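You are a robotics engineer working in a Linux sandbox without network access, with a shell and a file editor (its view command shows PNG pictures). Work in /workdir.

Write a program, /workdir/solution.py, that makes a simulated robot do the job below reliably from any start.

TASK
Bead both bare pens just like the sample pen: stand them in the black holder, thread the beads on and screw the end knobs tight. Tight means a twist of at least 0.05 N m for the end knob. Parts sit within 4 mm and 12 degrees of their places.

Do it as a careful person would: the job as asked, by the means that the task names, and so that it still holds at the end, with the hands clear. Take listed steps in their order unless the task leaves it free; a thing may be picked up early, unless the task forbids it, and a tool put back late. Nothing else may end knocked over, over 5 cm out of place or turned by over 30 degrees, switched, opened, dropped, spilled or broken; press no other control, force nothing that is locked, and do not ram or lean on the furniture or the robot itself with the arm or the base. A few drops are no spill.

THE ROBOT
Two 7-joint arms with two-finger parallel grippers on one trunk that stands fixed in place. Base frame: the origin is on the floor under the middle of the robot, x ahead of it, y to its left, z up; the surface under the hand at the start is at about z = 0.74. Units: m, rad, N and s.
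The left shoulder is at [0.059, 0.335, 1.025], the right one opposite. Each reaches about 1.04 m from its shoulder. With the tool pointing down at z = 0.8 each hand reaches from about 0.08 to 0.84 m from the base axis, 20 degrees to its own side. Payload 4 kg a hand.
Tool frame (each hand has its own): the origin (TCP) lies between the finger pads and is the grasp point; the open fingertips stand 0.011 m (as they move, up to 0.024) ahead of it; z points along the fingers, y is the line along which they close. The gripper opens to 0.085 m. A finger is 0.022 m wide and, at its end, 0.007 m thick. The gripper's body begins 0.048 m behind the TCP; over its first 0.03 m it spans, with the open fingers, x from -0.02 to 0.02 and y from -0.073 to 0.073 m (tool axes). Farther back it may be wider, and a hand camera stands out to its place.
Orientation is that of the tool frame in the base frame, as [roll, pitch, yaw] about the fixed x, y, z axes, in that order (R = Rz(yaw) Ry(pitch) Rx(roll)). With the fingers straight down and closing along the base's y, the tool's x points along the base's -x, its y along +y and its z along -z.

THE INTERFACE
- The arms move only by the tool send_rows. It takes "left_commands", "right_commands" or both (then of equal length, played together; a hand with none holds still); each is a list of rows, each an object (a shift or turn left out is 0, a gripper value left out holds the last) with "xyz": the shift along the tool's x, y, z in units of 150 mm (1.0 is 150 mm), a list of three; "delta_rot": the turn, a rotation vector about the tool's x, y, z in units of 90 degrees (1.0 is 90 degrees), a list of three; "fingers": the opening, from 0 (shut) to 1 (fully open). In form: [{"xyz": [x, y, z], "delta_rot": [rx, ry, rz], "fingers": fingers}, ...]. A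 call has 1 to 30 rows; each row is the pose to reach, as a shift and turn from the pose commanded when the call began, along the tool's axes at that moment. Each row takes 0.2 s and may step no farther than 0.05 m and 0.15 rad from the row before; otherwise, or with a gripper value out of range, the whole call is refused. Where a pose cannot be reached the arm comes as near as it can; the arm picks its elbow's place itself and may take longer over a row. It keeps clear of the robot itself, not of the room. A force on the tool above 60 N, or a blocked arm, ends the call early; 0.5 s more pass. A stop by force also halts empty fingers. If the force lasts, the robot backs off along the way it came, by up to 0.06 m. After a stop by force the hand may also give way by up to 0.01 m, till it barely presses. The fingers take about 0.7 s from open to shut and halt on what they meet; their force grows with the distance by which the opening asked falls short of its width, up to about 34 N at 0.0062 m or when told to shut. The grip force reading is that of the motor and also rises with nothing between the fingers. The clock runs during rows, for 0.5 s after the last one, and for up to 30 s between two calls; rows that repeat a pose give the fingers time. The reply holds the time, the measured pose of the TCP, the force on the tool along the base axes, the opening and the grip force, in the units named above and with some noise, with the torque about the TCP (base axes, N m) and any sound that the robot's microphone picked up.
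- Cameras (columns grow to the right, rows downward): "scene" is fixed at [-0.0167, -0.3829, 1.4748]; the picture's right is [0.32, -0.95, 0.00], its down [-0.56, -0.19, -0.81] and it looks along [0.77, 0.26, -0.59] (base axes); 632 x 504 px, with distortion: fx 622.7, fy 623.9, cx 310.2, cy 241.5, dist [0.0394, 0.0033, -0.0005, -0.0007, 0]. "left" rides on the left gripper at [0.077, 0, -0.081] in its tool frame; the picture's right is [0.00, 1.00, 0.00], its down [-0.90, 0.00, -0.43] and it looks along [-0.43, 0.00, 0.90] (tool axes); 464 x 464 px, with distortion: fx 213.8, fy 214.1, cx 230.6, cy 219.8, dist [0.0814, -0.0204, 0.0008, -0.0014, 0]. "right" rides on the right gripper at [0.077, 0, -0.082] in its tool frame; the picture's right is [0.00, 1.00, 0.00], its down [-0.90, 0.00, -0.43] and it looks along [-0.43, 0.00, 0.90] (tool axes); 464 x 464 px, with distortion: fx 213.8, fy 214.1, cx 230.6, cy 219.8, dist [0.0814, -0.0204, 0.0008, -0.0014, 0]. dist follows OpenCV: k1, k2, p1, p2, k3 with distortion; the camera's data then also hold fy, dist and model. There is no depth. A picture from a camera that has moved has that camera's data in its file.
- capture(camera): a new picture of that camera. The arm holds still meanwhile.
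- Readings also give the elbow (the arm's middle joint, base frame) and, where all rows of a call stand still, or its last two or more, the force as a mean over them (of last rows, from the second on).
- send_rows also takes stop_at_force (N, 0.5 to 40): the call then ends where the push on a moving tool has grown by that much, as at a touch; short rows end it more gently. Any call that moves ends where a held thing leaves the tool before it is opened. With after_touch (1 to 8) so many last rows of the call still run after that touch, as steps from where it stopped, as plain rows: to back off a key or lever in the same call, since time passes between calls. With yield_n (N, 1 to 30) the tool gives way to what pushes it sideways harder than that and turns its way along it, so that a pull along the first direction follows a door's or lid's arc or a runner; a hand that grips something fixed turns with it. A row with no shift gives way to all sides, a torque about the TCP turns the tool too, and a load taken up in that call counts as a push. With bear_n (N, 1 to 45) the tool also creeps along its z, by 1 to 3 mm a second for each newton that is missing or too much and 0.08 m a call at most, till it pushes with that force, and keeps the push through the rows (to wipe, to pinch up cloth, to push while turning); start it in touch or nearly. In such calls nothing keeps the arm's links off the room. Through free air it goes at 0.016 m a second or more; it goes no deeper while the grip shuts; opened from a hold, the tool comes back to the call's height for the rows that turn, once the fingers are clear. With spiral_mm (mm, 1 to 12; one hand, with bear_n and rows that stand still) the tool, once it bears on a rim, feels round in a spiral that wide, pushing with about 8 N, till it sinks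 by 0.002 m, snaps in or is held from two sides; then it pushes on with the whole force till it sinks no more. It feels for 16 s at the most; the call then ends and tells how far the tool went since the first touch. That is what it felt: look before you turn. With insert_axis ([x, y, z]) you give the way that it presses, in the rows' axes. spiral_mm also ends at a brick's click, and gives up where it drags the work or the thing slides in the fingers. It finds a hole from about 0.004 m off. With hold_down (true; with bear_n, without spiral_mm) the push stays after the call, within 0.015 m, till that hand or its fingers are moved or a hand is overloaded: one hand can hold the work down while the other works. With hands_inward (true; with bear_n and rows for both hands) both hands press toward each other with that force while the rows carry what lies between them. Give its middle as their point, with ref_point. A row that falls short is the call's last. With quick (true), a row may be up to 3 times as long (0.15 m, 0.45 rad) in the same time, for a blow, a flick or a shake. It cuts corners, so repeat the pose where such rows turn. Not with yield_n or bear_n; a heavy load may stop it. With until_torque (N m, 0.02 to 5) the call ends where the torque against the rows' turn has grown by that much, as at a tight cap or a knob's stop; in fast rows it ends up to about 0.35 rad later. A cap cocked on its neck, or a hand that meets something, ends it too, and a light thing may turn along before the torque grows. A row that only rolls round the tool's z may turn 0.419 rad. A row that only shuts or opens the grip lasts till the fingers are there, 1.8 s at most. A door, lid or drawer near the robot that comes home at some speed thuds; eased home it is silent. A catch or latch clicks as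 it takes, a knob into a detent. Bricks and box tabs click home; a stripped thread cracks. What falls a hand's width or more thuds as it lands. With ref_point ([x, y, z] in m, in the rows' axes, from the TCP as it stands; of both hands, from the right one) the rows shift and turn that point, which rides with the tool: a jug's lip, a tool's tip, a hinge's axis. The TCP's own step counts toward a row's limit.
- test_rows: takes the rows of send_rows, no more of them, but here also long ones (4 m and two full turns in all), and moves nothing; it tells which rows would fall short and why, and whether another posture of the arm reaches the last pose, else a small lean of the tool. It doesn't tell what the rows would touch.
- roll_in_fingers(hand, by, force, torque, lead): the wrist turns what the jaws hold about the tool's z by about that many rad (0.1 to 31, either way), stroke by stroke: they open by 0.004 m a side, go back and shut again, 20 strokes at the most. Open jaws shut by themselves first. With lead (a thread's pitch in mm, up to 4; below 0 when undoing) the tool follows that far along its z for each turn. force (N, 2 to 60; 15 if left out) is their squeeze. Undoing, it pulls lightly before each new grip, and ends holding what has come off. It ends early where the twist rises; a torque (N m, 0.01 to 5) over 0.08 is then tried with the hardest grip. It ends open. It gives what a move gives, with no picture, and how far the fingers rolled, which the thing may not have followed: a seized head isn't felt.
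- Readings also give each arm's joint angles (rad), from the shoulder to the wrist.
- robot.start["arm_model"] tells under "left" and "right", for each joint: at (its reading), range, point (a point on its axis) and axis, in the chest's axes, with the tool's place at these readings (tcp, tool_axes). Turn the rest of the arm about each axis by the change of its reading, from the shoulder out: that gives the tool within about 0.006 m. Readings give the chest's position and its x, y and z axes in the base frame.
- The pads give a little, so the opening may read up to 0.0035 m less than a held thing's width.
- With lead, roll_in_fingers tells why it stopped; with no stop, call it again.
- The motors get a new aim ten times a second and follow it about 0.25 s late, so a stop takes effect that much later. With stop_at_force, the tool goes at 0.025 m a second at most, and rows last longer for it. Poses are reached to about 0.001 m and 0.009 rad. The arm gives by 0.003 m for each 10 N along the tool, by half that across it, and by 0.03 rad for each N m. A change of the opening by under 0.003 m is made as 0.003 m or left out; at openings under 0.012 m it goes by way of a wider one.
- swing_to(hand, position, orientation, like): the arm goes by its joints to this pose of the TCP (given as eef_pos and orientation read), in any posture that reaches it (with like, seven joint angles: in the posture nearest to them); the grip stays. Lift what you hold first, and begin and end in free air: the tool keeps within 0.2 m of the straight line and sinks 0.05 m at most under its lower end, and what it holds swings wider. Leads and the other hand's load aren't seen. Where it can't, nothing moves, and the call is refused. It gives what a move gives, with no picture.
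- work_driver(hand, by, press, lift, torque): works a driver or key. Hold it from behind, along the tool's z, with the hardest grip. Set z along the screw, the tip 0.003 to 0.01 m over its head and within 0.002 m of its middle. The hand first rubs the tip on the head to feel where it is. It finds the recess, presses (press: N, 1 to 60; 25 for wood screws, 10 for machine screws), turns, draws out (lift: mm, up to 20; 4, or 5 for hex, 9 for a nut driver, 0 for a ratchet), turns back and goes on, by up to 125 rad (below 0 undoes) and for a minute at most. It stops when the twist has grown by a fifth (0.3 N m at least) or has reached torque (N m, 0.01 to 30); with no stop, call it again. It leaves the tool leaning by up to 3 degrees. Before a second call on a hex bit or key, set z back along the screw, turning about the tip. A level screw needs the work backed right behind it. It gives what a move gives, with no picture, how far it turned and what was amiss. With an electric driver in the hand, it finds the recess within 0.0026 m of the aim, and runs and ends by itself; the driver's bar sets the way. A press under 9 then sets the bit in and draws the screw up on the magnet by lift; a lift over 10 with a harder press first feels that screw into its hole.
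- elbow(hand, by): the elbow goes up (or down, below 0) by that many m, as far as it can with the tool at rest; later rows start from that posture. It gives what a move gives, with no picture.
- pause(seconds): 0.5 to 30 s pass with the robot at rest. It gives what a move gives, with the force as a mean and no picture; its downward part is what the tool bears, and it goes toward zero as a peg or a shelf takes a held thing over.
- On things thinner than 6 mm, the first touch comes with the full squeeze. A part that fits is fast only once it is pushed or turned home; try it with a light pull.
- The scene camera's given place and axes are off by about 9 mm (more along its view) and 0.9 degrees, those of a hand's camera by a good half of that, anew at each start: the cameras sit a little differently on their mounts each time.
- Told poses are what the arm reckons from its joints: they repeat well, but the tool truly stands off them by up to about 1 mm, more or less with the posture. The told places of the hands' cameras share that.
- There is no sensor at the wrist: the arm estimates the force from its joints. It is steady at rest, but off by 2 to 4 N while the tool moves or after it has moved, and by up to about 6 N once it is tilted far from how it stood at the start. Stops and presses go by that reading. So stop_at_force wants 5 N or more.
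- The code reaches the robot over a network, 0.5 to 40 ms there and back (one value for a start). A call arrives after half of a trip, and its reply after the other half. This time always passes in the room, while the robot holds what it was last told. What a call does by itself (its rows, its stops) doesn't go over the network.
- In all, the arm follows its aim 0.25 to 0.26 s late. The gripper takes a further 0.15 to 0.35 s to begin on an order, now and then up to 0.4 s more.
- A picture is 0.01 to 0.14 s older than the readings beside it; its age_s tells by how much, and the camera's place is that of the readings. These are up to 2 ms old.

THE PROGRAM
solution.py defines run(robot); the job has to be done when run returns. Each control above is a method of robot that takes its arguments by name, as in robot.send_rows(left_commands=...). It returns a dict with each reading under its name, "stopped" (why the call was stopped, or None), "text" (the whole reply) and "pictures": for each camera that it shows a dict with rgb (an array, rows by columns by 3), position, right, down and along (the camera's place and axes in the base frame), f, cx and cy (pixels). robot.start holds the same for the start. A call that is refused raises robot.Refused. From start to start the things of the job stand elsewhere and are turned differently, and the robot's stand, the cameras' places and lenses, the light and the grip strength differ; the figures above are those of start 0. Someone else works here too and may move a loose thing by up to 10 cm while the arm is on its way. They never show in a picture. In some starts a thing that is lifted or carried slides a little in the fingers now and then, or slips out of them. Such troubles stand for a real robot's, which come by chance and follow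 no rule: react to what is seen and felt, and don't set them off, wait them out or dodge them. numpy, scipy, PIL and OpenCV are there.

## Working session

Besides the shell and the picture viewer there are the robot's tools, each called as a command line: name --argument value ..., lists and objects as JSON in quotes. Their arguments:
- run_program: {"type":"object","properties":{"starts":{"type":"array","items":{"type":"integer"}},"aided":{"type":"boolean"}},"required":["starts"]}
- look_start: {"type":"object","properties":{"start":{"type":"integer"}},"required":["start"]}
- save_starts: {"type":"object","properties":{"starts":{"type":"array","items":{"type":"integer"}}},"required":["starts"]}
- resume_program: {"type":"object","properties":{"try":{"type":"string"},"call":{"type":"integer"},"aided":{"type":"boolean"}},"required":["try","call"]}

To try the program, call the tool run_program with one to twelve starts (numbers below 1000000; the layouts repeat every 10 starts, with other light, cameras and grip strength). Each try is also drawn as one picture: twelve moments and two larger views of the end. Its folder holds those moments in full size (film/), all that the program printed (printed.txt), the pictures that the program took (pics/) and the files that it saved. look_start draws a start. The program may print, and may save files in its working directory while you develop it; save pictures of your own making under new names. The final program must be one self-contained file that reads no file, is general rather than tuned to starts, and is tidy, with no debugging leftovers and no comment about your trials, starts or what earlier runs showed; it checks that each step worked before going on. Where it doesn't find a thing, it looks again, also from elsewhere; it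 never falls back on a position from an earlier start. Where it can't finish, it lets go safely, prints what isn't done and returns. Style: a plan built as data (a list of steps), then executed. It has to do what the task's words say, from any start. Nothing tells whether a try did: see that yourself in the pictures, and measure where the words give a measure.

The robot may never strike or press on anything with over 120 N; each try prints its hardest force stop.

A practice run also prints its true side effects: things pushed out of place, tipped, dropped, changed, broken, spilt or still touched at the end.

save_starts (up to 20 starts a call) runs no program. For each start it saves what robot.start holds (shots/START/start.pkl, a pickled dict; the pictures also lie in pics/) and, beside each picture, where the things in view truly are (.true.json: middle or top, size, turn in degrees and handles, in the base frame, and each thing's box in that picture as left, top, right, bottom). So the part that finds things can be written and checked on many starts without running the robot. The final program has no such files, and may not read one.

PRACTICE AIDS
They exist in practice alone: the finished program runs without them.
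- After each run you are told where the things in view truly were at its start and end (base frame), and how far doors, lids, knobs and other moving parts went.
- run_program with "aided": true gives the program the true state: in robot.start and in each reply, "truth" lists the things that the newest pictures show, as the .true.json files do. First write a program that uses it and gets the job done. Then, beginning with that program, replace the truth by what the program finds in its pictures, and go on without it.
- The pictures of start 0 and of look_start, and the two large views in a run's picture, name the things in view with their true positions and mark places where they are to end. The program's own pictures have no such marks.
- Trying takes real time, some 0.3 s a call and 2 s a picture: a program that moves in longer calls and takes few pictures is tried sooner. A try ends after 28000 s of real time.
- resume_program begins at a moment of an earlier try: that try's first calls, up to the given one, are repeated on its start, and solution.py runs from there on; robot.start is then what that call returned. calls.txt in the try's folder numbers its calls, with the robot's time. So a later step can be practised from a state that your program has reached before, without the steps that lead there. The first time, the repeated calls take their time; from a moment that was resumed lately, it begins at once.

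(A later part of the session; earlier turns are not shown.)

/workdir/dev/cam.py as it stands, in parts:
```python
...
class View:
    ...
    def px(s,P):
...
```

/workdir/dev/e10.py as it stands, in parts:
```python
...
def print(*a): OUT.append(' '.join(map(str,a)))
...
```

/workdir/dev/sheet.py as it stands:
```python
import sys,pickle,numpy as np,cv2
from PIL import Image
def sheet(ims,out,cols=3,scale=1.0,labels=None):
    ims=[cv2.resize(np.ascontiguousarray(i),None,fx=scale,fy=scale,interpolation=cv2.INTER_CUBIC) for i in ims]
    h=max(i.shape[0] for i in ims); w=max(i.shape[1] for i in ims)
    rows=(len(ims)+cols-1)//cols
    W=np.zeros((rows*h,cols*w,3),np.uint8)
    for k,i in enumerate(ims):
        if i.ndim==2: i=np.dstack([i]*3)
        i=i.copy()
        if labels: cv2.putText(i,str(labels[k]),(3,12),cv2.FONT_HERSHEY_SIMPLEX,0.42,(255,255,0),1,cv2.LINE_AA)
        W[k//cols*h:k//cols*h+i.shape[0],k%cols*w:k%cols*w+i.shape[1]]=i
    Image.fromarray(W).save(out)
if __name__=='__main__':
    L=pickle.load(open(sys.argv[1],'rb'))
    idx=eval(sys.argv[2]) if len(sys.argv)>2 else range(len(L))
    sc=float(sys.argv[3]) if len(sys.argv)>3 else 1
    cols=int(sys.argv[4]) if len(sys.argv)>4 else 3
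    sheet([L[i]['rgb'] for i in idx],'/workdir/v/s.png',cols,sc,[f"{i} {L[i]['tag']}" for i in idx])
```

run_program --starts '[0]' --aided true

```text
start 0: the program ran to its end; ended at 69 s after 59 calls; force stops 0; side effects: none; picture: runs/015_start0/film.png
truly, at the start (base frame, m): pen holder middle [0.83, -0.025, 0.77], turned 100.0 degrees; bare pen middle [0.621, -0.008, 0.772], turned -2.0 degrees; purple rhinestone bead middle [0.765, 0.101, 0.756], turned 57.0 degrees; silver spacer middle [0.741, 0.217, 0.761], turned 178.0 degrees; pearl bead middle [0.653, -0.175, 0.761], turned 165.0 degrees; gold spacer middle [0.625, 0.122, 0.761], turned 178.0 degrees; teal rhinestone bead middle [0.611, -0.325, 0.748], turned 110.0 degrees; bare pen middle [0.675, -0.009, 0.772], turned -2.0 degrees; purple rhinestone bead middle [0.616, 0.296, 0.748], turned -53.0 degrees; silver spacer middle [0.727, -0.239, 0.761], turned 178.0 degrees; pearl bead middle [0.722, 0.088, 0.756], turned 131.0 degrees; gold spacer middle [0.671, -0.237, 0.761], turned 178.0 degrees; teal rhinestone bead middle [0.698, 0.177, 0.761], turned 93.0 degrees; end knob middle [0.687, -0.14, 0.761], turned 134.0 degrees; end knob middle [0.546, 0.083, 0.748], turned -150.0 degrees; pink rhinestone bead middle [0.684, 0.218, 0.765], turned 178.0 degrees
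truly, at the end (base frame, m): pen holder middle [0.83, -0.025, 0.77], turned 100.0 degrees; bare pen middle [0.621, -0.008, 0.772], turned -2.0 degrees; purple rhinestone bead middle [0.765, 0.101, 0.756], turned 57.0 degrees; silver spacer middle [0.741, 0.217, 0.761], turned 178.0 degrees; pearl bead middle [0.653, -0.175, 0.761], turned 165.0 degrees; gold spacer middle [0.625, 0.122, 0.761], turned 178.0 degrees; bare pen middle [0.675, -0.009, 0.772], turned -2.0 degrees; purple rhinestone bead middle [0.616, 0.296, 0.748], turned -53.0 degrees; pearl bead middle [0.722, 0.088, 0.756], turned 131.0 degrees; teal rhinestone bead middle [0.698, 0.177, 0.761], turned 93.0 degrees; end knob middle [0.687, -0.14, 0.761], turned 134.0 degrees; end knob middle [0.546, 0.083, 0.748], turned -150.0 degrees; bead peg plate middle [0.683, 0.17, 0.755], turned -92.0 degrees; pink rhinestone bead middle [0.684, 0.218, 0.765], turned 178.0 degrees; pen rest middle [0.648, 0.006, 0.76], turned -92.0 degrees; black rhinestone bead middle [0.617, -0.138, 0.765], turned 178.0 degrees
5737 46
```

```bash
cd /workdir; ls runs | tail -3; cat runs/015_start0/out.txt | cut -c1-200 | head -80; python3 -c "
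import pickle
L=pickle.load(open('runs/015_start0/log.pkl','rb'))
for i,p in enumerate(L): print(i,p['cam'],p['tag'])"
```

```text
014_start7
014_start8
015_start0
travel left 0.13 [ 0.12  0.93 -0.2   0.66  0.16  1.56  2.03] [-0.21 -0.36 -0.59  0.66  0.24 -0.15  0.44] 8 0.0
travel right 0.13 [ 0.08  0.88 -0.21  0.77  0.16  1.51  2.04] [-0.77 -0.2  -1.23  0.83  0.52 -0.04  0.3 ] 8 0.0
left err [ 0.2 -0.3  0.4] [ 0.002  0.006 -0.   ] F [-1.4, 1.2, 1.4] T [-0.23, -0.27, 0.06] w 0.0851 0.1
[ 0.037  0.972 -0.483  0.635  0.394  1.597  1.953]
right err [-0.1  0.3 -0.5] [-0.004  0.008 -0.003] F [0.3, -2.7, 0.9] T [0.32, 0.05, 0.07] w 0.0851 0.0
[-0.117  1.016 -0.946  0.735  0.763  1.635  1.808]
travel left 0.05 [-0.14  0.72 -0.25  1.31 -0.09  1.02  1.22] [ 0.18  0.25 -0.23 -0.68  0.48  0.58  0.73] 9 0.0
travel right 0.05 [-0.18  0.69 -0.26  1.38 -0.09  1.    1.26] [ 0.07  0.33 -0.68 -0.64  0.86  0.64  0.55] 9 0.0
left err [-0.3  0.3 -0.3] [-0.006 -0.006 -0.002] F [-1.1, 0.1, 0.3] T [-0.18, -0.15, -0.03] w 0.0851 0.1
[-0.239  0.752 -0.419  1.312  0.044  1.011  1.143]
right err [ 0.6  0.2 -0. ] [ 0.004 -0.01  -0.001] F [-0.3, -0.6, -0.4] T [0.15, 0.09, 0.02] w 0.0851 0.0
[-0.506  0.86  -0.909  1.365  0.476  1.052  0.86 ]
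travel left 0.13 [ 0.68  0.6   0.31  2.13 -0.6  -0.24  0.15] [-0.92  0.15 -0.72 -0.81  0.65  1.25  1.  ] 11 0.0
travel right 0.1 [ 0.67  0.58  0.31  2.18 -0.48 -0.27  0.04] [-1.18  0.28 -1.22 -0.82  0.96  1.32  0.82] 12 0.0
left err [ 0.6  0.4 -1.1] [ 0.004 -0.004 -0.001] F [-1.5, -1.1, -2.3] T [0.21, -0.26, 0.07] w 0.0851 0.2
[ 0.761  0.611  0.433  2.145 -0.284 -0.216 -0.178]
right err [ 0.1 -0.4  0.1] [0.003 0.007 0.002] F [-0.5, -3.1, 2.3] T [0.24, 0.31, 0.4] w 0.0851 0.0
[ 0.874  0.621  0.627  2.201  0.276 -0.239 -0.749]
travel left 0.06 [ 0.48  0.75  0.    1.31  0.26  0.94 -1.06] [ 0.28 -0.14  0.43  0.83 -0.54 -1.15  0.88] 6 0.0
travel right 0.06 [ 0.46  0.71  0.    1.39  0.26  0.89 -1.04] [ 0.42 -0.09  0.63  0.81  0.01 -1.13  0.3 ] 5 0.0
left err [-0.   0.1  0.5] [0.002 0.003 0.005] F [-0.5, -1.0, -0.3] T [0.13, -0.4, 0.26] w 0.0851 0.0
[ 0.754  0.78   0.529  1.333 -0.213  0.932 -0.719]
right err [-1.2  0.3 -0.6] [-0.    -0.001  0.   ] F [-0.6, -2.5, 2.5] T [0.34, 0.08, 0.08] w 0.0851 0.0
[ 0.611  0.71   0.279  1.412  0.021  0.862 -0.86 ]
travel left 0.02 [ 0.12  0.67  0.    1.69  0.15  0.34 -0.24] [ 0.64  0.11  0.53 -0.36 -0.36  0.59 -0.48] 5 0.0
travel right 0.02 [ 0.08  0.64 -0.    1.77  0.11  0.3  -0.17] [ 0.54  0.07  0.28 -0.36 -0.09  0.56 -0.69] 5 0.0
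left err [-0.9 -0.5 -1. ] [-0.003  0.001  0.001] F [0.0, 0.1, -0.4] T [0.02, 0.31, 0.2] w 0.0851 0.1
[ 0.216  0.674  0.176  1.703 -0.199  0.344  0.068]
right err [0.8 0.1 1.4] [-0.005 -0.006  0.002] F [-0.1, -2.1, 1.8] T [0.29, 0.11, 0.2] w 0.0851 0.1
[ 0.066  0.632  0.005  1.777  0.091  0.293 -0.141]
travel left 0.06 [ 0.14  0.49 -0.    2.1   0.46  0.14 -0.59] [ 0.07  0.19  0.18 -0.4  -0.66  0.21  0.65] 3 0.0
travel right 0.07 [ 0.11  0.46  0.    2.17  0.52  0.1  -0.63] [-0.05  0.18  0.   -0.39 -0.43  0.2   0.49] 3 0.0
left err [ 1.6  0.9 -0.1] [ 0.    -0.002  0.   ] F [-2.2, -0.5, -0.9] T [0.05, 0.0, 0.0] w 0.0851 0.0
[ 0.239  0.487  0.155  2.105 -0.187  0.12   0.065]
right err [ 0.2 -0.7  0.3] [0.005 0.    0.002] F [0.9, -2.9, 1.0] T [0.34, 0.17, 0.24] w 0.0851 0.0
[ 0.129  0.454  0.052  2.171  0.098  0.084 -0.182]
travel left 0.07 [ 0.83  0.6   0.3   1.89 -0.09  0.26 -0.27] [ 0.01 -0.01  0.03  0.02 -0.08 -0.01  0.09] 6 2.6
travel left 0.05 [ 0.51  0.76  0.    1.52  0.35  0.37 -0.54] [ 0.15  0.    0.27  0.02 -0.52 -0.02  0.44] 4 2.1
travel left 0.02 [ 0.03  0.4   0.    2.06  0.06  0.25 -0.08] [ 0.1   0.    0.16  0.   -0.29  0.    0.3 ] 8 3.0
travel right 0.07 [ 0.82  0.59  0.31  1.93 -0.13  0.24 -0.22] [-0.07 -0.01 -0.08  0.    0.2   0.01 -0.18] 6 1.7
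travel right 0.04 [ 0.48  0.74  0.    1.57  0.33  0.34 -0.5 ] [ 0.06 -0.01  0.12  0.01 -0.26 -0.02  0.23] 4 1.4
travel right 0.02 [-0.    0.36  0.    2.13 -0.01  0.22  0.01] [-0.07  0.   -0.06  0.01  0.03 -0.01 -0.01] 8 2.2
travel right 0.02 [ 0.3   0.78  0.    1.84  0.   -0.16 -0.  ] [-0.01  0.   -0.   -0.    0.03  0.   -0.02] 7 1.9
travel right 0.16 [ 0.11  0.74 -0.26  2.32 -0.19 -0.7   0.27] [ 0.16 -0.02  0.25  0.01  0.21  0.01 -0.26] 3 1.2
travel right 0.1 [ 0.68  0.75  0.25  1.78 -0.46  0.12  0.2 ] [-0.03 -0.01 -0.03  0.01  0.19 -0.   -0.16] 4 1.6
travel right 0.01 [ 0.19  0.89 -0.22  1.23  0.25  0.78 -0.16] [ 0.15 -0.02  0.33  0.02 -0.39 -0.02  0.27] 4 2.2
travel right 0.03 [-0.08  0.75 -0.25  1.78  0.46  0.12 -0.2 ] [ 0.07 -0.01  0.11 -0.   -0.61 -0.01  0.58] 4 1.6
travel right 0.02 [-0.    0.36  0.    2.13 -0.01  0.22  0.01] [ 0.02 -0.    0.07  0.   -0.19  0.01  0.21] 5 2.3
travel left 0.02 [ 0.29  0.73 -0.26  2.21 -0.3  -0.49  0.37] [ 0.04 -0.01  0.09  0.    0.12  0.02 -0.14] 7 2.7
travel left 0.01 [-0.01  0.66 -0.29  2.15 -0.15 -0.15  0.46] [ 0.02  0.    0.04 -0.01  0.18  0.01 -0.18] 3 2.0
travel left 0.02 [ 0.48  0.69 -0.    1.7  -0.    0.49  0.  ] [ 0.   -0.    0.03  0.01 -0.04  0.    0.05] 3 1.2
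travel left 0.08 [ 0.97  0.66  0.29  2.15  0.15 -0.15 -0.46] [-0.06 -0.02 -0.07  0.02 -0.22 -0.02  0.26] 3 1.3
travel left 0.02 [ 0.03  0.4   0.    2.06  0.06  0.25 -0.08] [-0.02  0.   -0.   -0.   -0.05  0.    0.06] 9 2.4
travel right 0.35 [-0.44  0.89 -0.22  2.19  1.54 -1.39 -0.07] [-0.64  0.97 -1.41 -0.04 -0.48  1.68  0.78] 16 4.5
travel left 0.01 [ 0.26  0.73 -0.25  1.28  0.18  1.15 -0.17] [ 0.08 -0.01  0.17  0.   -0.12 -0.01  0.1 ] 5 2.4
travel left 0.01 [ 0.26  0.73 -0.25  1.28  0.18  1.15 -0.17] [ 0.08 -0.01  0.17  0.01 -0.12 -0.01  0.1 ] 1 1.6
travel left 0.06 [ 0.26  0.73 -0.25  1.28  0.18  1.15  1.4 ] [-0.12  0.04 -0.22 -0.01  0.16  0.03 -0.11] 13 4.1
travel left 0.06 [ 0.26  0.73 -0.25  1.28  0.18  1.15  1.4 ] [-0.12  0.04 -0.22 -0.01  0.16  0.03 -0.1 ] 1 1.6
travel left 0.1 [ 0.26  0.73 -0.25  1.28  0.18  1.15 -1.74] [ 0.29 -0.01  0.57  0.02 -0.41  0.    0.3 ] 26 6.6
0 left start
1 right start
2 scene start
3 left sv -130 0
4 right sv -130 0
5 left sv -70 15
6 right sv -70 15
7 left sv 0 40
8 right sv 0 40
9 left sv 25 15
10 right sv 25 15
11 left sv 0 25
12 right sv 0 25
13 left sv 0 25
14 right sv 0 25
15 left sv mid
16 left sv mid
17 right sv mid
18 right sv mid
19 right part end knob 0
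20 right part end knob 0
21 right part end knob 0
22 right part end knob 0
23 right part end knob 0
24 left part end knob 0
25 left part end knob 0
26 left part end knob 0
27 left part end knob 0
28 right hand -20 0.085
29 right hand -20 0.02
30 right hand -110 0.02
31 right hand -110 0.085
32 right hand 70 0.035
```

```bash
cd /workdir; python3 dev/sheet.py runs/015_start0/log.pkl "[3,5,7,9,11,13,15,16,17]" 1 3; cp v/s.png v/s1.png; python3 dev/sheet.py runs/015_start0/log.pkl "[28,29,30,31,32,19]" 1.2 3
```

```text
(no output)
```

View /workdir/v/s1.png

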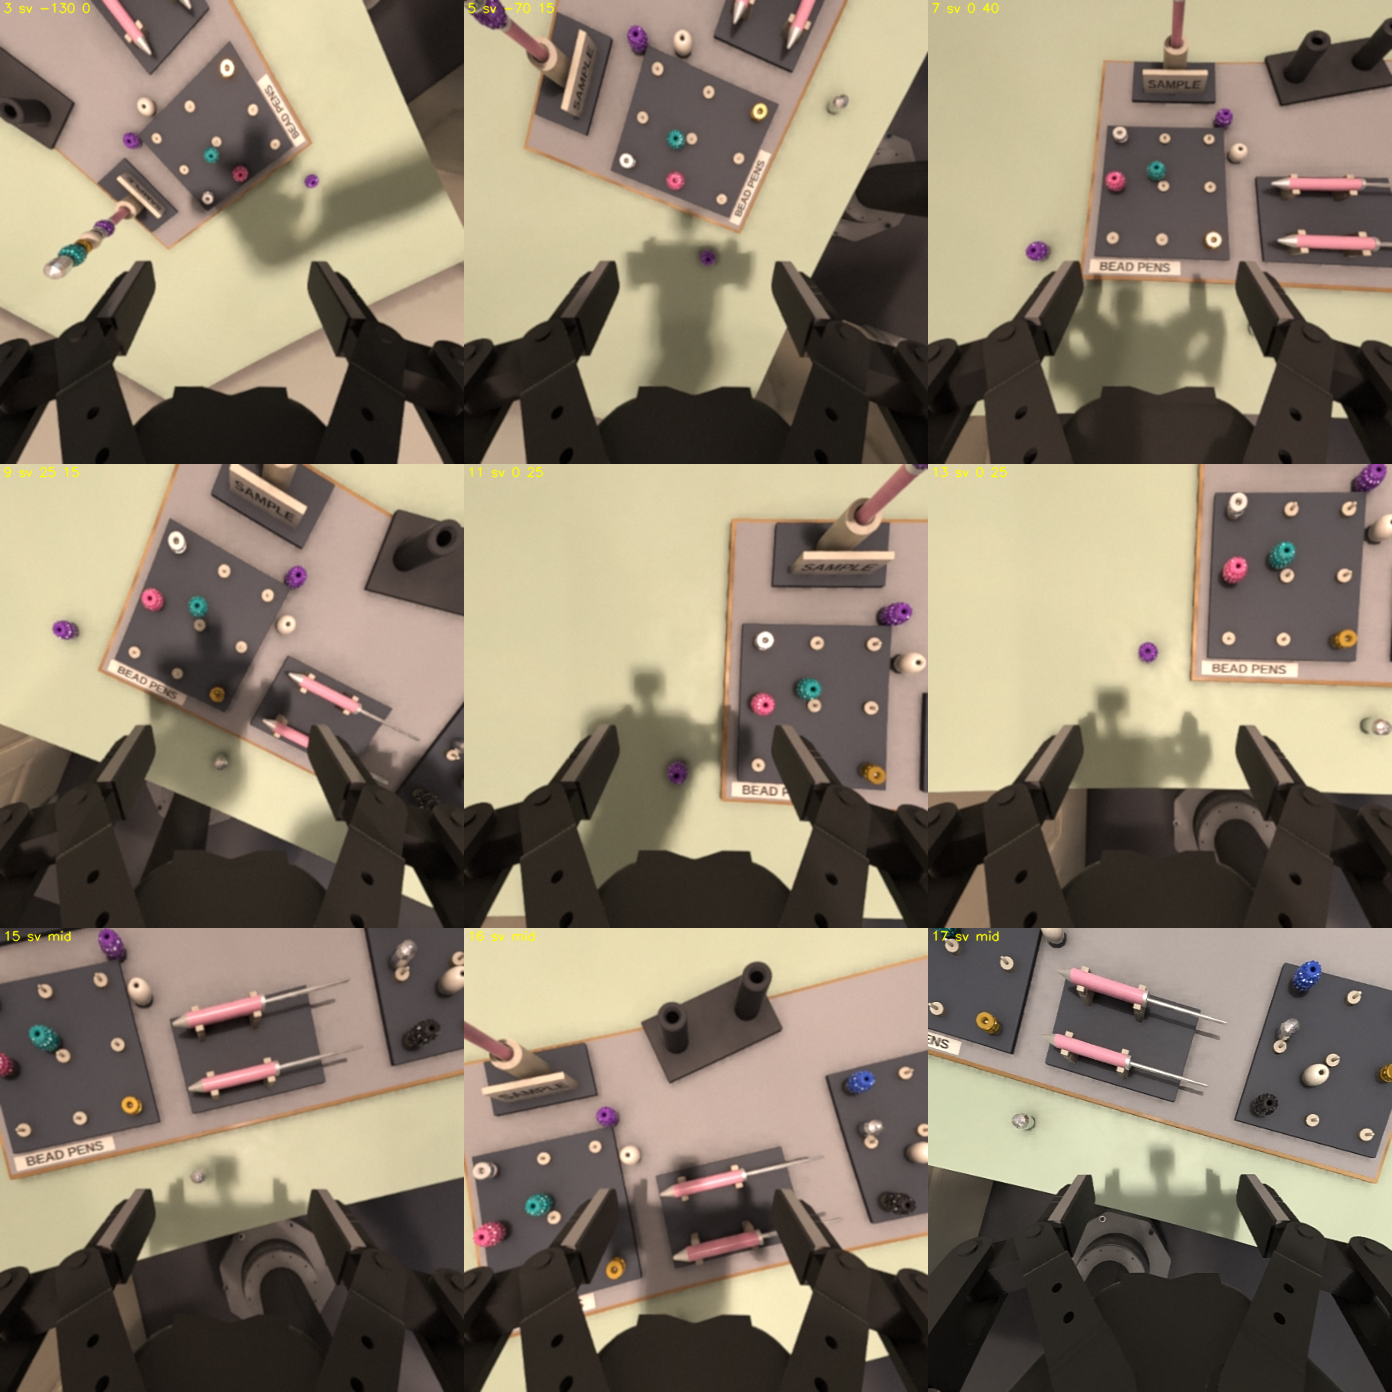

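View /workdir/v/s.png

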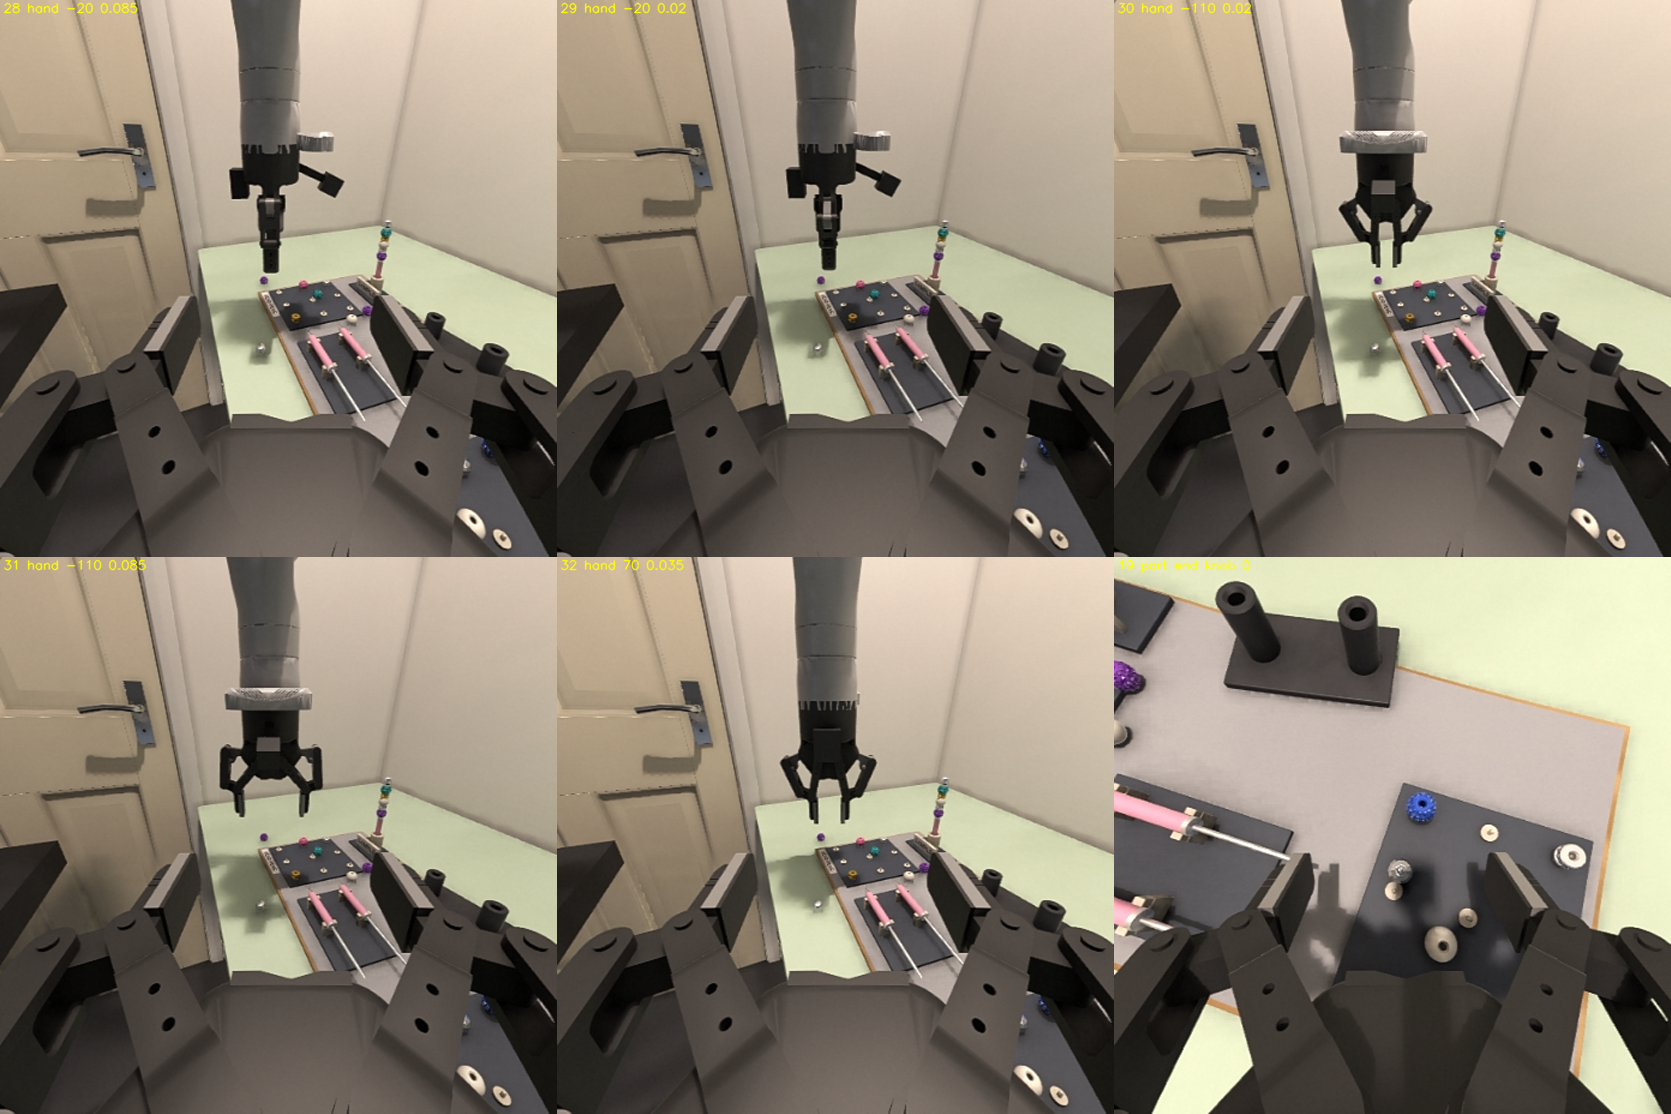

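run_program --starts '[1,2,3,4,5,7,8]' --aided true

```text
start 1: the program ran to its end; ended at 61 s after 58 calls; force stops 0; side effects: none; picture: runs/016_start1/film.png
truly, at the start (base frame, m): pen holder middle [0.777, -0.057, 0.77], turned -72.0 degrees; bare pen middle [0.599, -0.083, 0.772], turned 0.0 degrees; purple rhinestone bead middle [0.604, 0.131, 0.761], turned -125.0 degrees; silver spacer middle [0.714, 0.145, 0.761], turned 180.0 degrees; pearl bead middle [0.544, -0.248, 0.748], turned -14.0 degrees; gold spacer middle [0.6, 0.047, 0.761], turned 180.0 degrees; teal rhinestone bead middle [0.62, -0.283, 0.761], turned -122.0 degrees; bare pen middle [0.654, -0.083, 0.772], turned 0.0 degrees; purple rhinestone bead middle [0.576, 0.17, 0.756], turned -117.0 degrees; silver spacer middle [0.712, -0.311, 0.761], turned 180.0 degrees; pearl bead middle [0.662, 0.082, 0.761], turned -87.0 degrees; gold spacer middle [0.655, -0.311, 0.761], turned 180.0 degrees; teal rhinestone bead middle [0.515, -0.015, 0.749], turned 96.0 degrees; end knob middle [0.826, -0.245, 0.756], turned 35.0 degrees; end knob middle [0.55, 0.084, 0.748], turned 172.0 degrees; pink rhinestone bead middle [0.657, 0.145, 0.765], turned 180.0 degrees
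truly, at the end (base frame, m): pen holder middle [0.777, -0.057, 0.77], turned -72.0 degrees; bare pen middle [0.599, -0.083, 0.772], turned 0.0 degrees; purple rhinestone bead middle [0.604, 0.131, 0.761], turned -125.0 degrees; silver spacer middle [0.714, 0.145, 0.761], turned 180.0 degrees; pearl bead middle [0.544, -0.248, 0.748], turned -14.0 degrees; gold spacer middle [0.6, 0.047, 0.761], turned 180.0 degrees; teal rhinestone bead middle [0.62, -0.283, 0.761], turned -122.0 degrees; bare pen middle [0.654, -0.083, 0.772], turned 0.0 degrees; purple rhinestone bead middle [0.576, 0.17, 0.756], turned -117.0 degrees; silver spacer middle [0.712, -0.311, 0.761], turned 180.0 degrees; pearl bead middle [0.662, 0.082, 0.761], turned -87.0 degrees; gold spacer middle [0.655, -0.311, 0.761], turned 180.0 degrees; teal rhinestone bead middle [0.515, -0.015, 0.749], turned 96.0 degrees; end knob middle [0.826, -0.245, 0.756], turned 35.0 degrees; end knob middle [0.55, 0.084, 0.748], turned 172.0 degrees; pink rhinestone bead middle [0.657, 0.145, 0.765], turned 180.0 degrees
6201 41

start 2: the program ran to its end; ended at 56 s after 55 calls; force stops 0; side effects: none; picture: runs/016_start2/film.png
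truly, at the start (base frame, m): pen holder middle [0.83, -0.041, 0.77], turned 2.0 degrees; bare pen middle [0.595, -0.025, 0.772], turned 0.0 degrees; purple rhinestone bead middle [0.691, 0.131, 0.761], turned -88.0 degrees; silver spacer middle [0.709, 0.203, 0.761], turned 180.0 degrees; pearl bead middle [0.61, -0.314, 0.748], turned 144.0 degrees; gold spacer middle [0.595, 0.105, 0.761], turned 180.0 degrees; teal rhinestone bead middle [0.633, -0.152, 0.761], turned -102.0 degrees; bare pen middle [0.65, -0.025, 0.772], turned 0.0 degrees; purple rhinestone bead middle [0.661, 0.32, 0.748], turned -6.0 degrees; silver spacer middle [0.709, -0.253, 0.761], turned 180.0 degrees; pearl bead middle [0.621, 0.101, 0.762], turned 107.0 degrees; gold spacer middle [0.652, -0.253, 0.761], turned 180.0 degrees; teal rhinestone bead middle [0.678, 0.056, 0.756], turned 23.0 degrees; end knob middle [0.771, -0.204, 0.756], turned 52.0 degrees; end knob middle [0.538, 0.211, 0.748], turned 2.0 degrees; black rhinestone bead middle [0.595, -0.155, 0.765], turned 180.0 degrees
truly, at the end (base frame, m): pen holder middle [0.83, -0.041, 0.77], turned 2.0 degrees; bare pen middle [0.595, -0.025, 0.772], turned 0.0 degrees; purple rhinestone bead middle [0.691, 0.131, 0.761], turned -88.0 degrees; silver spacer middle [0.709, 0.203, 0.761], turned 180.0 degrees; pearl bead middle [0.61, -0.314, 0.748], turned 144.0 degrees; gold spacer middle [0.595, 0.105, 0.761], turned 180.0 degrees; teal rhinestone bead middle [0.633, -0.152, 0.761], turned -102.0 degrees; bare pen middle [0.65, -0.025, 0.772], turned 0.0 degrees; purple rhinestone bead middle [0.661, 0.32, 0.748], turned -6.0 degrees; silver spacer middle [0.709, -0.253, 0.761], turned 180.0 degrees; pearl bead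 middle [0.621, 0.101, 0.762], turned 107.0 degrees; gold spacer middle [0.652, -0.253, 0.761], turned 180.0 degrees; teal rhinestone bead middle [0.678, 0.056, 0.756], turned 23.0 degrees; end knob middle [0.771, -0.204, 0.756], turned 52.0 degrees; end knob middle [0.536, 0.142, 0.748], turned 3.0 degrees; pink rhinestone bead middle [0.652, 0.203, 0.765], turned 180.0 degrees
6212 37

start 3: the program ran to its end; ended at 54 s after 57 calls; force stops 0; side effects: none; picture: runs/016_start3/film.png
truly, at the start (base frame, m): pen holder middle [0.754, 0.042, 0.77], turned 73.0 degrees; bare pen middle [0.586, 0.024, 0.772], turned -3.0 degrees; purple rhinestone bead middle [0.631, 0.202, 0.761], turned -169.0 degrees; silver spacer middle [0.711, 0.247, 0.761], turned 177.0 degrees; pearl bead middle [0.535, -0.223, 0.756], turned 64.0 degrees; gold spacer middle [0.592, 0.154, 0.761], turned 177.0 degrees; teal rhinestone bead middle [0.68, -0.293, 0.748], turned -161.0 degrees; bare pen middle [0.641, 0.022, 0.772], turned -3.0 degrees; purple rhinestone bead middle [0.544, 0.285, 0.748], turned 78.0 degrees; silver spacer middle [0.689, -0.209, 0.761], turned 177.0 degrees; pearl bead middle [0.661, 0.176, 0.762], turned -9.0 degrees; gold spacer middle [0.632, -0.206, 0.761], turned 177.0 degrees; teal rhinestone bead middle [0.709, 0.198, 0.765], turned 177.0 degrees; end knob middle [0.664, -0.084, 0.756], turned 13.0 degrees; end knob middle [0.507, 0.077, 0.748], turned -89.0 degrees; black rhinestone bead middle [0.58, -0.105, 0.765], turned 177.0 degrees
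truly, at the end (base frame, m): pen holder middle [0.754, 0.042, 0.77], turned 73.0 degrees; bare pen middle [0.586, 0.024, 0.772], turned -3.0 degrees; purple rhinestone bead middle [0.631, 0.202, 0.761], turned -169.0 degrees; silver spacer middle [0.711, 0.247, 0.761], turned 177.0 degrees; pearl bead middle [0.535, -0.223, 0.756], turned 64.0 degrees; gold spacer middle [0.592, 0.154, 0.761], turned 177.0 degrees; teal rhinestone bead middle [0.68, -0.293, 0.748], turned -161.0 degrees; bare pen middle [0.641, 0.022, 0.772], turned -3.0 degrees; purple rhinestone bead middle [0.544, 0.285, 0.748], turned 78.0 degrees; silver spacer middle [0.689, -0.209, 0.761], turned 177.0 degrees; pearl bead middle [0.661, 0.176, 0.762], turned -9.0 degrees; gold spacer middle [0.632, -0.206, 0.761], turned 177.0 degrees; teal rhinestone bead middle [0.709, 0.198, 0.765], turned 177.0 degrees; end knob middle [0.664, -0.084, 0.756], turned 13.0 degrees; end knob middle [0.507, 0.077, 0.748], turned -89.0 degrees; pink rhinestone bead middle [0.654, 0.249, 0.765], turned 177.0 degrees
6213 37

start 4: the program ran to its end; ended at 52 s after 57 calls; force stops 0; side effects: none; picture: runs/016_start4/film.png
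truly, at the start (base frame, m): pen holder middle [0.806, -0.051, 0.77], turned -107.0 degrees; bare pen middle [0.601, -0.041, 0.772], turned 0.0 degrees; purple rhinestone bead middle [0.664, 0.12, 0.762], turned 150.0 degrees; silver spacer middle [0.714, 0.188, 0.761], turned -180.0 degrees; pearl bead middle [0.658, -0.35, 0.748], turned 142.0 degrees; gold spacer middle [0.601, 0.089, 0.761], turned -180.0 degrees; teal rhinestone bead middle [0.546, -0.218, 0.748], turned -19.0 degrees; bare pen middle [0.656, -0.041, 0.772], turned 0.0 degrees; purple rhinestone bead middle [0.582, 0.264, 0.748], turned 159.0 degrees; silver spacer middle [0.716, -0.268, 0.761], turned -180.0 degrees; pearl bead middle [0.712, 0.045, 0.756], turned 63.0 degrees; gold spacer middle [0.659, -0.268, 0.761], turned -180.0 degrees; teal rhinestone bead middle [0.679, 0.135, 0.761], turned -75.0 degrees; end knob middle [0.774, -0.191, 0.756], turned 78.0 degrees; end knob middle [0.544, 0.19, 0.748], turned 137.0 degrees; black rhinestone bead middle [0.602, -0.171, 0.765], turned -180.0 degrees
truly, at the end (base frame, m): pen holder middle [0.806, -0.051, 0.77], turned -107.0 degrees; bare pen middle [0.601, -0.041, 0.772], turned 0.0 degrees; purple rhinestone bead middle [0.664, 0.12, 0.762], turned 150.0 degrees; silver spacer middle [0.714, 0.188, 0.761], turned -180.0 degrees; pearl bead middle [0.658, -0.35, 0.748], turned 142.0 degrees; gold spacer middle [0.601, 0.089, 0.761], turned -180.0 degrees; teal rhinestone bead middle [0.546, -0.218, 0.748], turned -19.0 degrees; bare pen middle [0.656, -0.041, 0.772], turned 0.0 degrees; purple rhinestone bead middle [0.582, 0.264, 0.748], turned 159.0 degrees; silver spacer middle [0.716, -0.268, 0.761], turned -180.0 degrees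; pearl bead middle [0.712, 0.045, 0.756], turned 63.0 degrees; gold spacer middle [0.659, -0.268, 0.761], turned -180.0 degrees; teal rhinestone bead middle [0.679, 0.135, 0.761], turned -75.0 degrees; end knob middle [0.774, -0.191, 0.756], turned 78.0 degrees; end knob middle [0.544, 0.19, 0.748], turned 137.0 degrees; pink rhinestone bead middle [0.657, 0.188, 0.765], turned -180.0 degrees
6202 37

start 5: the program ran to its end; ended at 6 s after 6 calls; force stops 0; side effects: none; picture: runs/016_start5/film.png
truly, at the start (base frame, m): pen holder middle [0.813, -0.1, 0.77], turned 172.0 degrees; bare pen middle [0.589, -0.093, 0.772], turned -10.0 degrees; purple rhinestone bead middle [0.671, 0.05, 0.761], turned 52.0 degrees; silver spacer middle [0.74, 0.112, 0.761], turned 170.0 degrees; pearl bead middle [0.491, -0.287, 0.749], turned -105.0 degrees; gold spacer middle [0.611, 0.035, 0.761], turned 170.0 degrees; teal rhinestone bead middle [0.601, -0.3, 0.762], turned 127.0 degrees; bare pen middle [0.643, -0.102, 0.772], turned -10.0 degrees; purple rhinestone bead middle [0.626, 0.203, 0.748], turned -104.0 degrees; silver spacer middle [0.662, -0.337, 0.761], turned 170.0 degrees; pearl bead middle [0.622, 0.113, 0.762], turned 169.0 degrees; gold spacer middle [0.605, -0.327, 0.761], turned 170.0 degrees; teal rhinestone bead middle [0.716, 0.049, 0.761], turned -171.0 degrees; end knob middle [0.772, -0.214, 0.756], turned -99.0 degrees; end knob middle [0.55, 0.077, 0.748], turned 127.0 degrees; black rhinestone bead middle [0.566, -0.221, 0.765], turned 170.0 degrees
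truly, at the end (base frame, m): pen holder middle [0.813, -0.1, 0.77], turned 172.0 degrees; bare pen middle [0.589, -0.093, 0.772], turned -10.0 degrees; purple rhinestone bead middle [0.671, 0.05, 0.761], turned 52.0 degrees; silver spacer middle [0.74, 0.112, 0.761], turned 170.0 degrees; pearl bead middle [0.491, -0.287, 0.749], turned -105.0 degrees; gold spacer middle [0.611, 0.035, 0.761], turned 170.0 degrees; teal rhinestone bead middle [0.601, -0.3, 0.762], turned 127.0 degrees; bare pen middle [0.643, -0.102, 0.772], turned -10.0 degrees; purple rhinestone bead middle [0.626, 0.203, 0.748], turned -104.0 degrees; silver spacer middle [0.662, -0.337, 0.761], turned 170.0 degrees; pearl bead middle [0.622, 0.113, 0.762], turned 169.0 degrees; gold spacer middle [0.605, -0.327, 0.761], turned 170.0 degrees; teal rhinestone bead middle [0.716, 0.049, 0.761], turned -171.0 degrees; end knob middle [0.772, -0.214, 0.756], turned -99.0 degrees; end knob middle [0.55, 0.077, 0.748], turned 127.0 degrees; pink rhinestone bead middle [0.684, 0.122, 0.765], turned 170.0 degrees
Traceback (most recent call last):
  File "solution.py", line 119, in run
    try: run1(robot)
         ~~~~^^^^^^^
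  File "solution.py", line 131, in run1
    both(b,{a:cam_at(O+B@(np.array(c)*[1,a.side,1]),att(az*a.side,tilt)) for a in (b.left,b.right)})
    ~~~~^^^^^^^^^^^^^^^^^^^^^^^^^^^^^^^^^^^^^^^^^^^^^^^^^^^^^^^^^^^^^^^^^^^^^^^^^^^^^^^^^^^^^^^^^^^^
  File "solution.py", line 110, in both
    a.travel(p,R); del a.play
    ~~~~~~~~^^^^^
  File "solution.py", line 87, in travel
    T0,C0=at(0); dp=p0-T0; dv=rv(C0.T@R0)
          ~~^^^
  File "solution.py", line 86, in at
    _,_,T,C=fk(q0+(q1-q0)*t,s.side); return T,C@FLANGE
                   ~~^~~
TypeError: unsupported operand type(s) for -: 'NoneType' and 'float'

start 7: the program ran to its end; ended at 65 s after 66 calls; force stops 0; side effects: none; picture: runs/016_start7/film.png
truly, at the start (base frame, m): pen holder middle [0.802, -0.049, 0.77], turned -179.0 degrees; bare pen middle [0.611, -0.081, 0.772], turned 2.0 degrees; purple rhinestone bead middle [0.726, -0.016, 0.757], turned -176.0 degrees; silver spacer middle [0.716, 0.151, 0.761], turned -178.0 degrees; pearl bead middle [0.577, -0.19, 0.756], turned 178.0 degrees; gold spacer middle [0.606, 0.049, 0.761], turned -178.0 degrees; teal rhinestone bead middle [0.539, -0.265, 0.748], turned 82.0 degrees; bare pen middle [0.666, -0.079, 0.772], turned 2.0 degrees; purple rhinestone bead middle [0.597, 0.271, 0.748], turned 4.0 degrees; silver spacer middle [0.735, -0.305, 0.761], turned -178.0 degrees; pearl bead middle [0.648, 0.015, 0.757], turned 0.0 degrees; gold spacer middle [0.678, -0.307, 0.761], turned -178.0 degrees; teal rhinestone bead middle [0.672, 0.079, 0.761], turned 31.0 degrees; end knob middle [0.693, -0.207, 0.761], turned 52.0 degrees; end knob middle [0.543, 0.029, 0.748], turned 157.0 degrees; pink rhinestone bead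 middle [0.659, 0.149, 0.765], turned -178.0 degrees
truly, at the end (base frame, m): bare pen middle [0.611, -0.081, 0.772], turned 2.0 degrees; purple rhinestone bead middle [0.726, -0.016, 0.757], turned -176.0 degrees; pearl bead middle [0.577, -0.19, 0.756], turned 178.0 degrees; gold spacer middle [0.606, 0.049, 0.761], turned -178.0 degrees; teal rhinestone bead middle [0.539, -0.265, 0.748], turned 82.0 degrees; bare pen middle [0.666, -0.079, 0.772], turned 2.0 degrees; purple rhinestone bead middle [0.597, 0.271, 0.748], turned 4.0 degrees; silver spacer middle [0.735, -0.305, 0.761], turned -178.0 degrees; pearl bead middle [0.648, 0.015, 0.757], turned 0.0 degrees; gold spacer middle [0.678, -0.307, 0.761], turned -178.0 degrees; teal rhinestone bead middle [0.672, 0.079, 0.761], turned 31.0 degrees; end knob middle [0.693, -0.207, 0.761], turned 52.0 degrees; end knob middle [0.543, 0.029, 0.748], turned 157.0 degrees; pink rhinestone bead middle [0.659, 0.149, 0.765], turned -178.0 degrees; bead peg plate middle [0.661, 0.1, 0.755], turned -88.0 degrees; bead peg plate middle [0.676, -0.258, 0.755], turned -88.0 degrees
6203 44

start 8: the program ran to its end; ended at 48 s after 48 calls; force stops 0; side effects: none; picture: runs/016_start8/film.png
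truly, at the start (base frame, m): pen holder middle [0.794, -0.075, 0.77], turned 102.0 degrees; bare pen middle [0.595, -0.075, 0.772], turned 0.0 degrees; purple rhinestone bead middle [0.707, -0.032, 0.756], turned 135.0 degrees; silver spacer middle [0.709, 0.153, 0.761], turned 180.0 degrees; pearl bead middle [0.615, -0.357, 0.748], turned -177.0 degrees; gold spacer middle [0.595, 0.055, 0.761], turned 180.0 degrees; teal rhinestone bead middle [0.573, -0.346, 0.748], turned 131.0 degrees; bare pen middle [0.65, -0.075, 0.772], turned 0.0 degrees; purple rhinestone bead middle [0.604, 0.205, 0.748], turned -93.0 degrees; silver spacer middle [0.709, -0.303, 0.761], turned 180.0 degrees; pearl bead middle [0.631, 0.048, 0.761], turned -92.0 degrees; gold spacer middle [0.652, -0.303, 0.761], turned 180.0 degrees; teal rhinestone bead middle [0.687, 0.066, 0.761], turned -94.0 degrees; end knob middle [0.703, -0.265, 0.761], turned -118.0 degrees; end knob middle [0.569, 0.111, 0.756], turned 159.0 degrees; black rhinestone bead middle [0.595, -0.205, 0.765], turned 180.0 degrees
truly, at the end (base frame, m): pen holder middle [0.794, -0.075, 0.77], turned 102.0 degrees; bare pen middle [0.595, -0.075, 0.772], turned 0.0 degrees; purple rhinestone bead middle [0.707, -0.032, 0.756], turned 135.0 degrees; silver spacer middle [0.709, 0.153, 0.761], turned 180.0 degrees; pearl bead middle [0.615, -0.357, 0.748], turned -177.0 degrees; gold spacer middle [0.595, 0.055, 0.761], turned 180.0 degrees; teal rhinestone bead middle [0.573, -0.346, 0.748], turned 131.0 degrees; bare pen middle [0.65, -0.075, 0.772], turned 0.0 degrees; purple rhinestone bead middle [0.604, 0.205, 0.748], turned -93.0 degrees; silver spacer middle [0.709, -0.303, 0.761], turned 180.0 degrees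; pearl bead middle [0.631, 0.048, 0.761], turned -92.0 degrees; gold spacer middle [0.652, -0.303, 0.761], turned 180.0 degrees; teal rhinestone bead middle [0.687, 0.066, 0.761], turned -94.0 degrees; end knob middle [0.703, -0.265, 0.761], turned -118.0 degrees; end knob middle [0.569, 0.111, 0.756], turned 159.0 degrees; pink rhinestone bead middle [0.652, 0.153, 0.765], turned 180.0 degrees
6214 33
```

```bash
cd /workdir; tail -n 3 runs/016*/printed.txt
```

```text
==> runs/016_start1/printed.txt <==
6201 41

==> runs/016_start2/printed.txt <==
6212 37

==> runs/016_start3/printed.txt <==
6213 37

==> runs/016_start4/printed.txt <==
6202 37

==> runs/016_start5/printed.txt <==
                   ~~^~~
TypeError: unsupported operand type(s) for -: 'NoneType' and 'float'


==> runs/016_start7/printed.txt <==
6203 44

==> runs/016_start8/printed.txt <==
6214 33
```

```bash
cd /workdir
cat > dev/t1.py <<'E'
import sys,pickle,glob,numpy as np,cv2
sys.path.insert(0,'/workdir/dev')
from cam import *; from sheet import sheet
ims=[];lab=[]
for f in sorted(glob.glob('runs/016_start*/log.pkl')):
    L=pickle.load(open(f,'rb'))
    for p in L:
        if 'thing' in p and p['thing']['tilt']>20:
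            t=p['thing']; v=View(p); u=v.px(np.array(t['centre']))
            ims.append(cv2.resize(cv2.getRectSubPix(p['rgb'],(56,56),tuple(map(float,u))),None,fx=3,fy=3,interpolation=cv2.INTER_CUBIC)); lab.append(f"{f[14]} {t['name'][:6]} {t['tilt']}")
print(len(ims)); sheet(ims,'v/s.png',9,1,lab); print(t)
E
python3 dev/t1.py
```

```text
34
{'name': 'end knob', 'centre': [0.703, -0.265, 0.761], 'size': [0.016, 0.016, 0.016], 'yaw': -118.0, 'tilt': 69, 'foot_top_z': [0.748, 0.774]}
```

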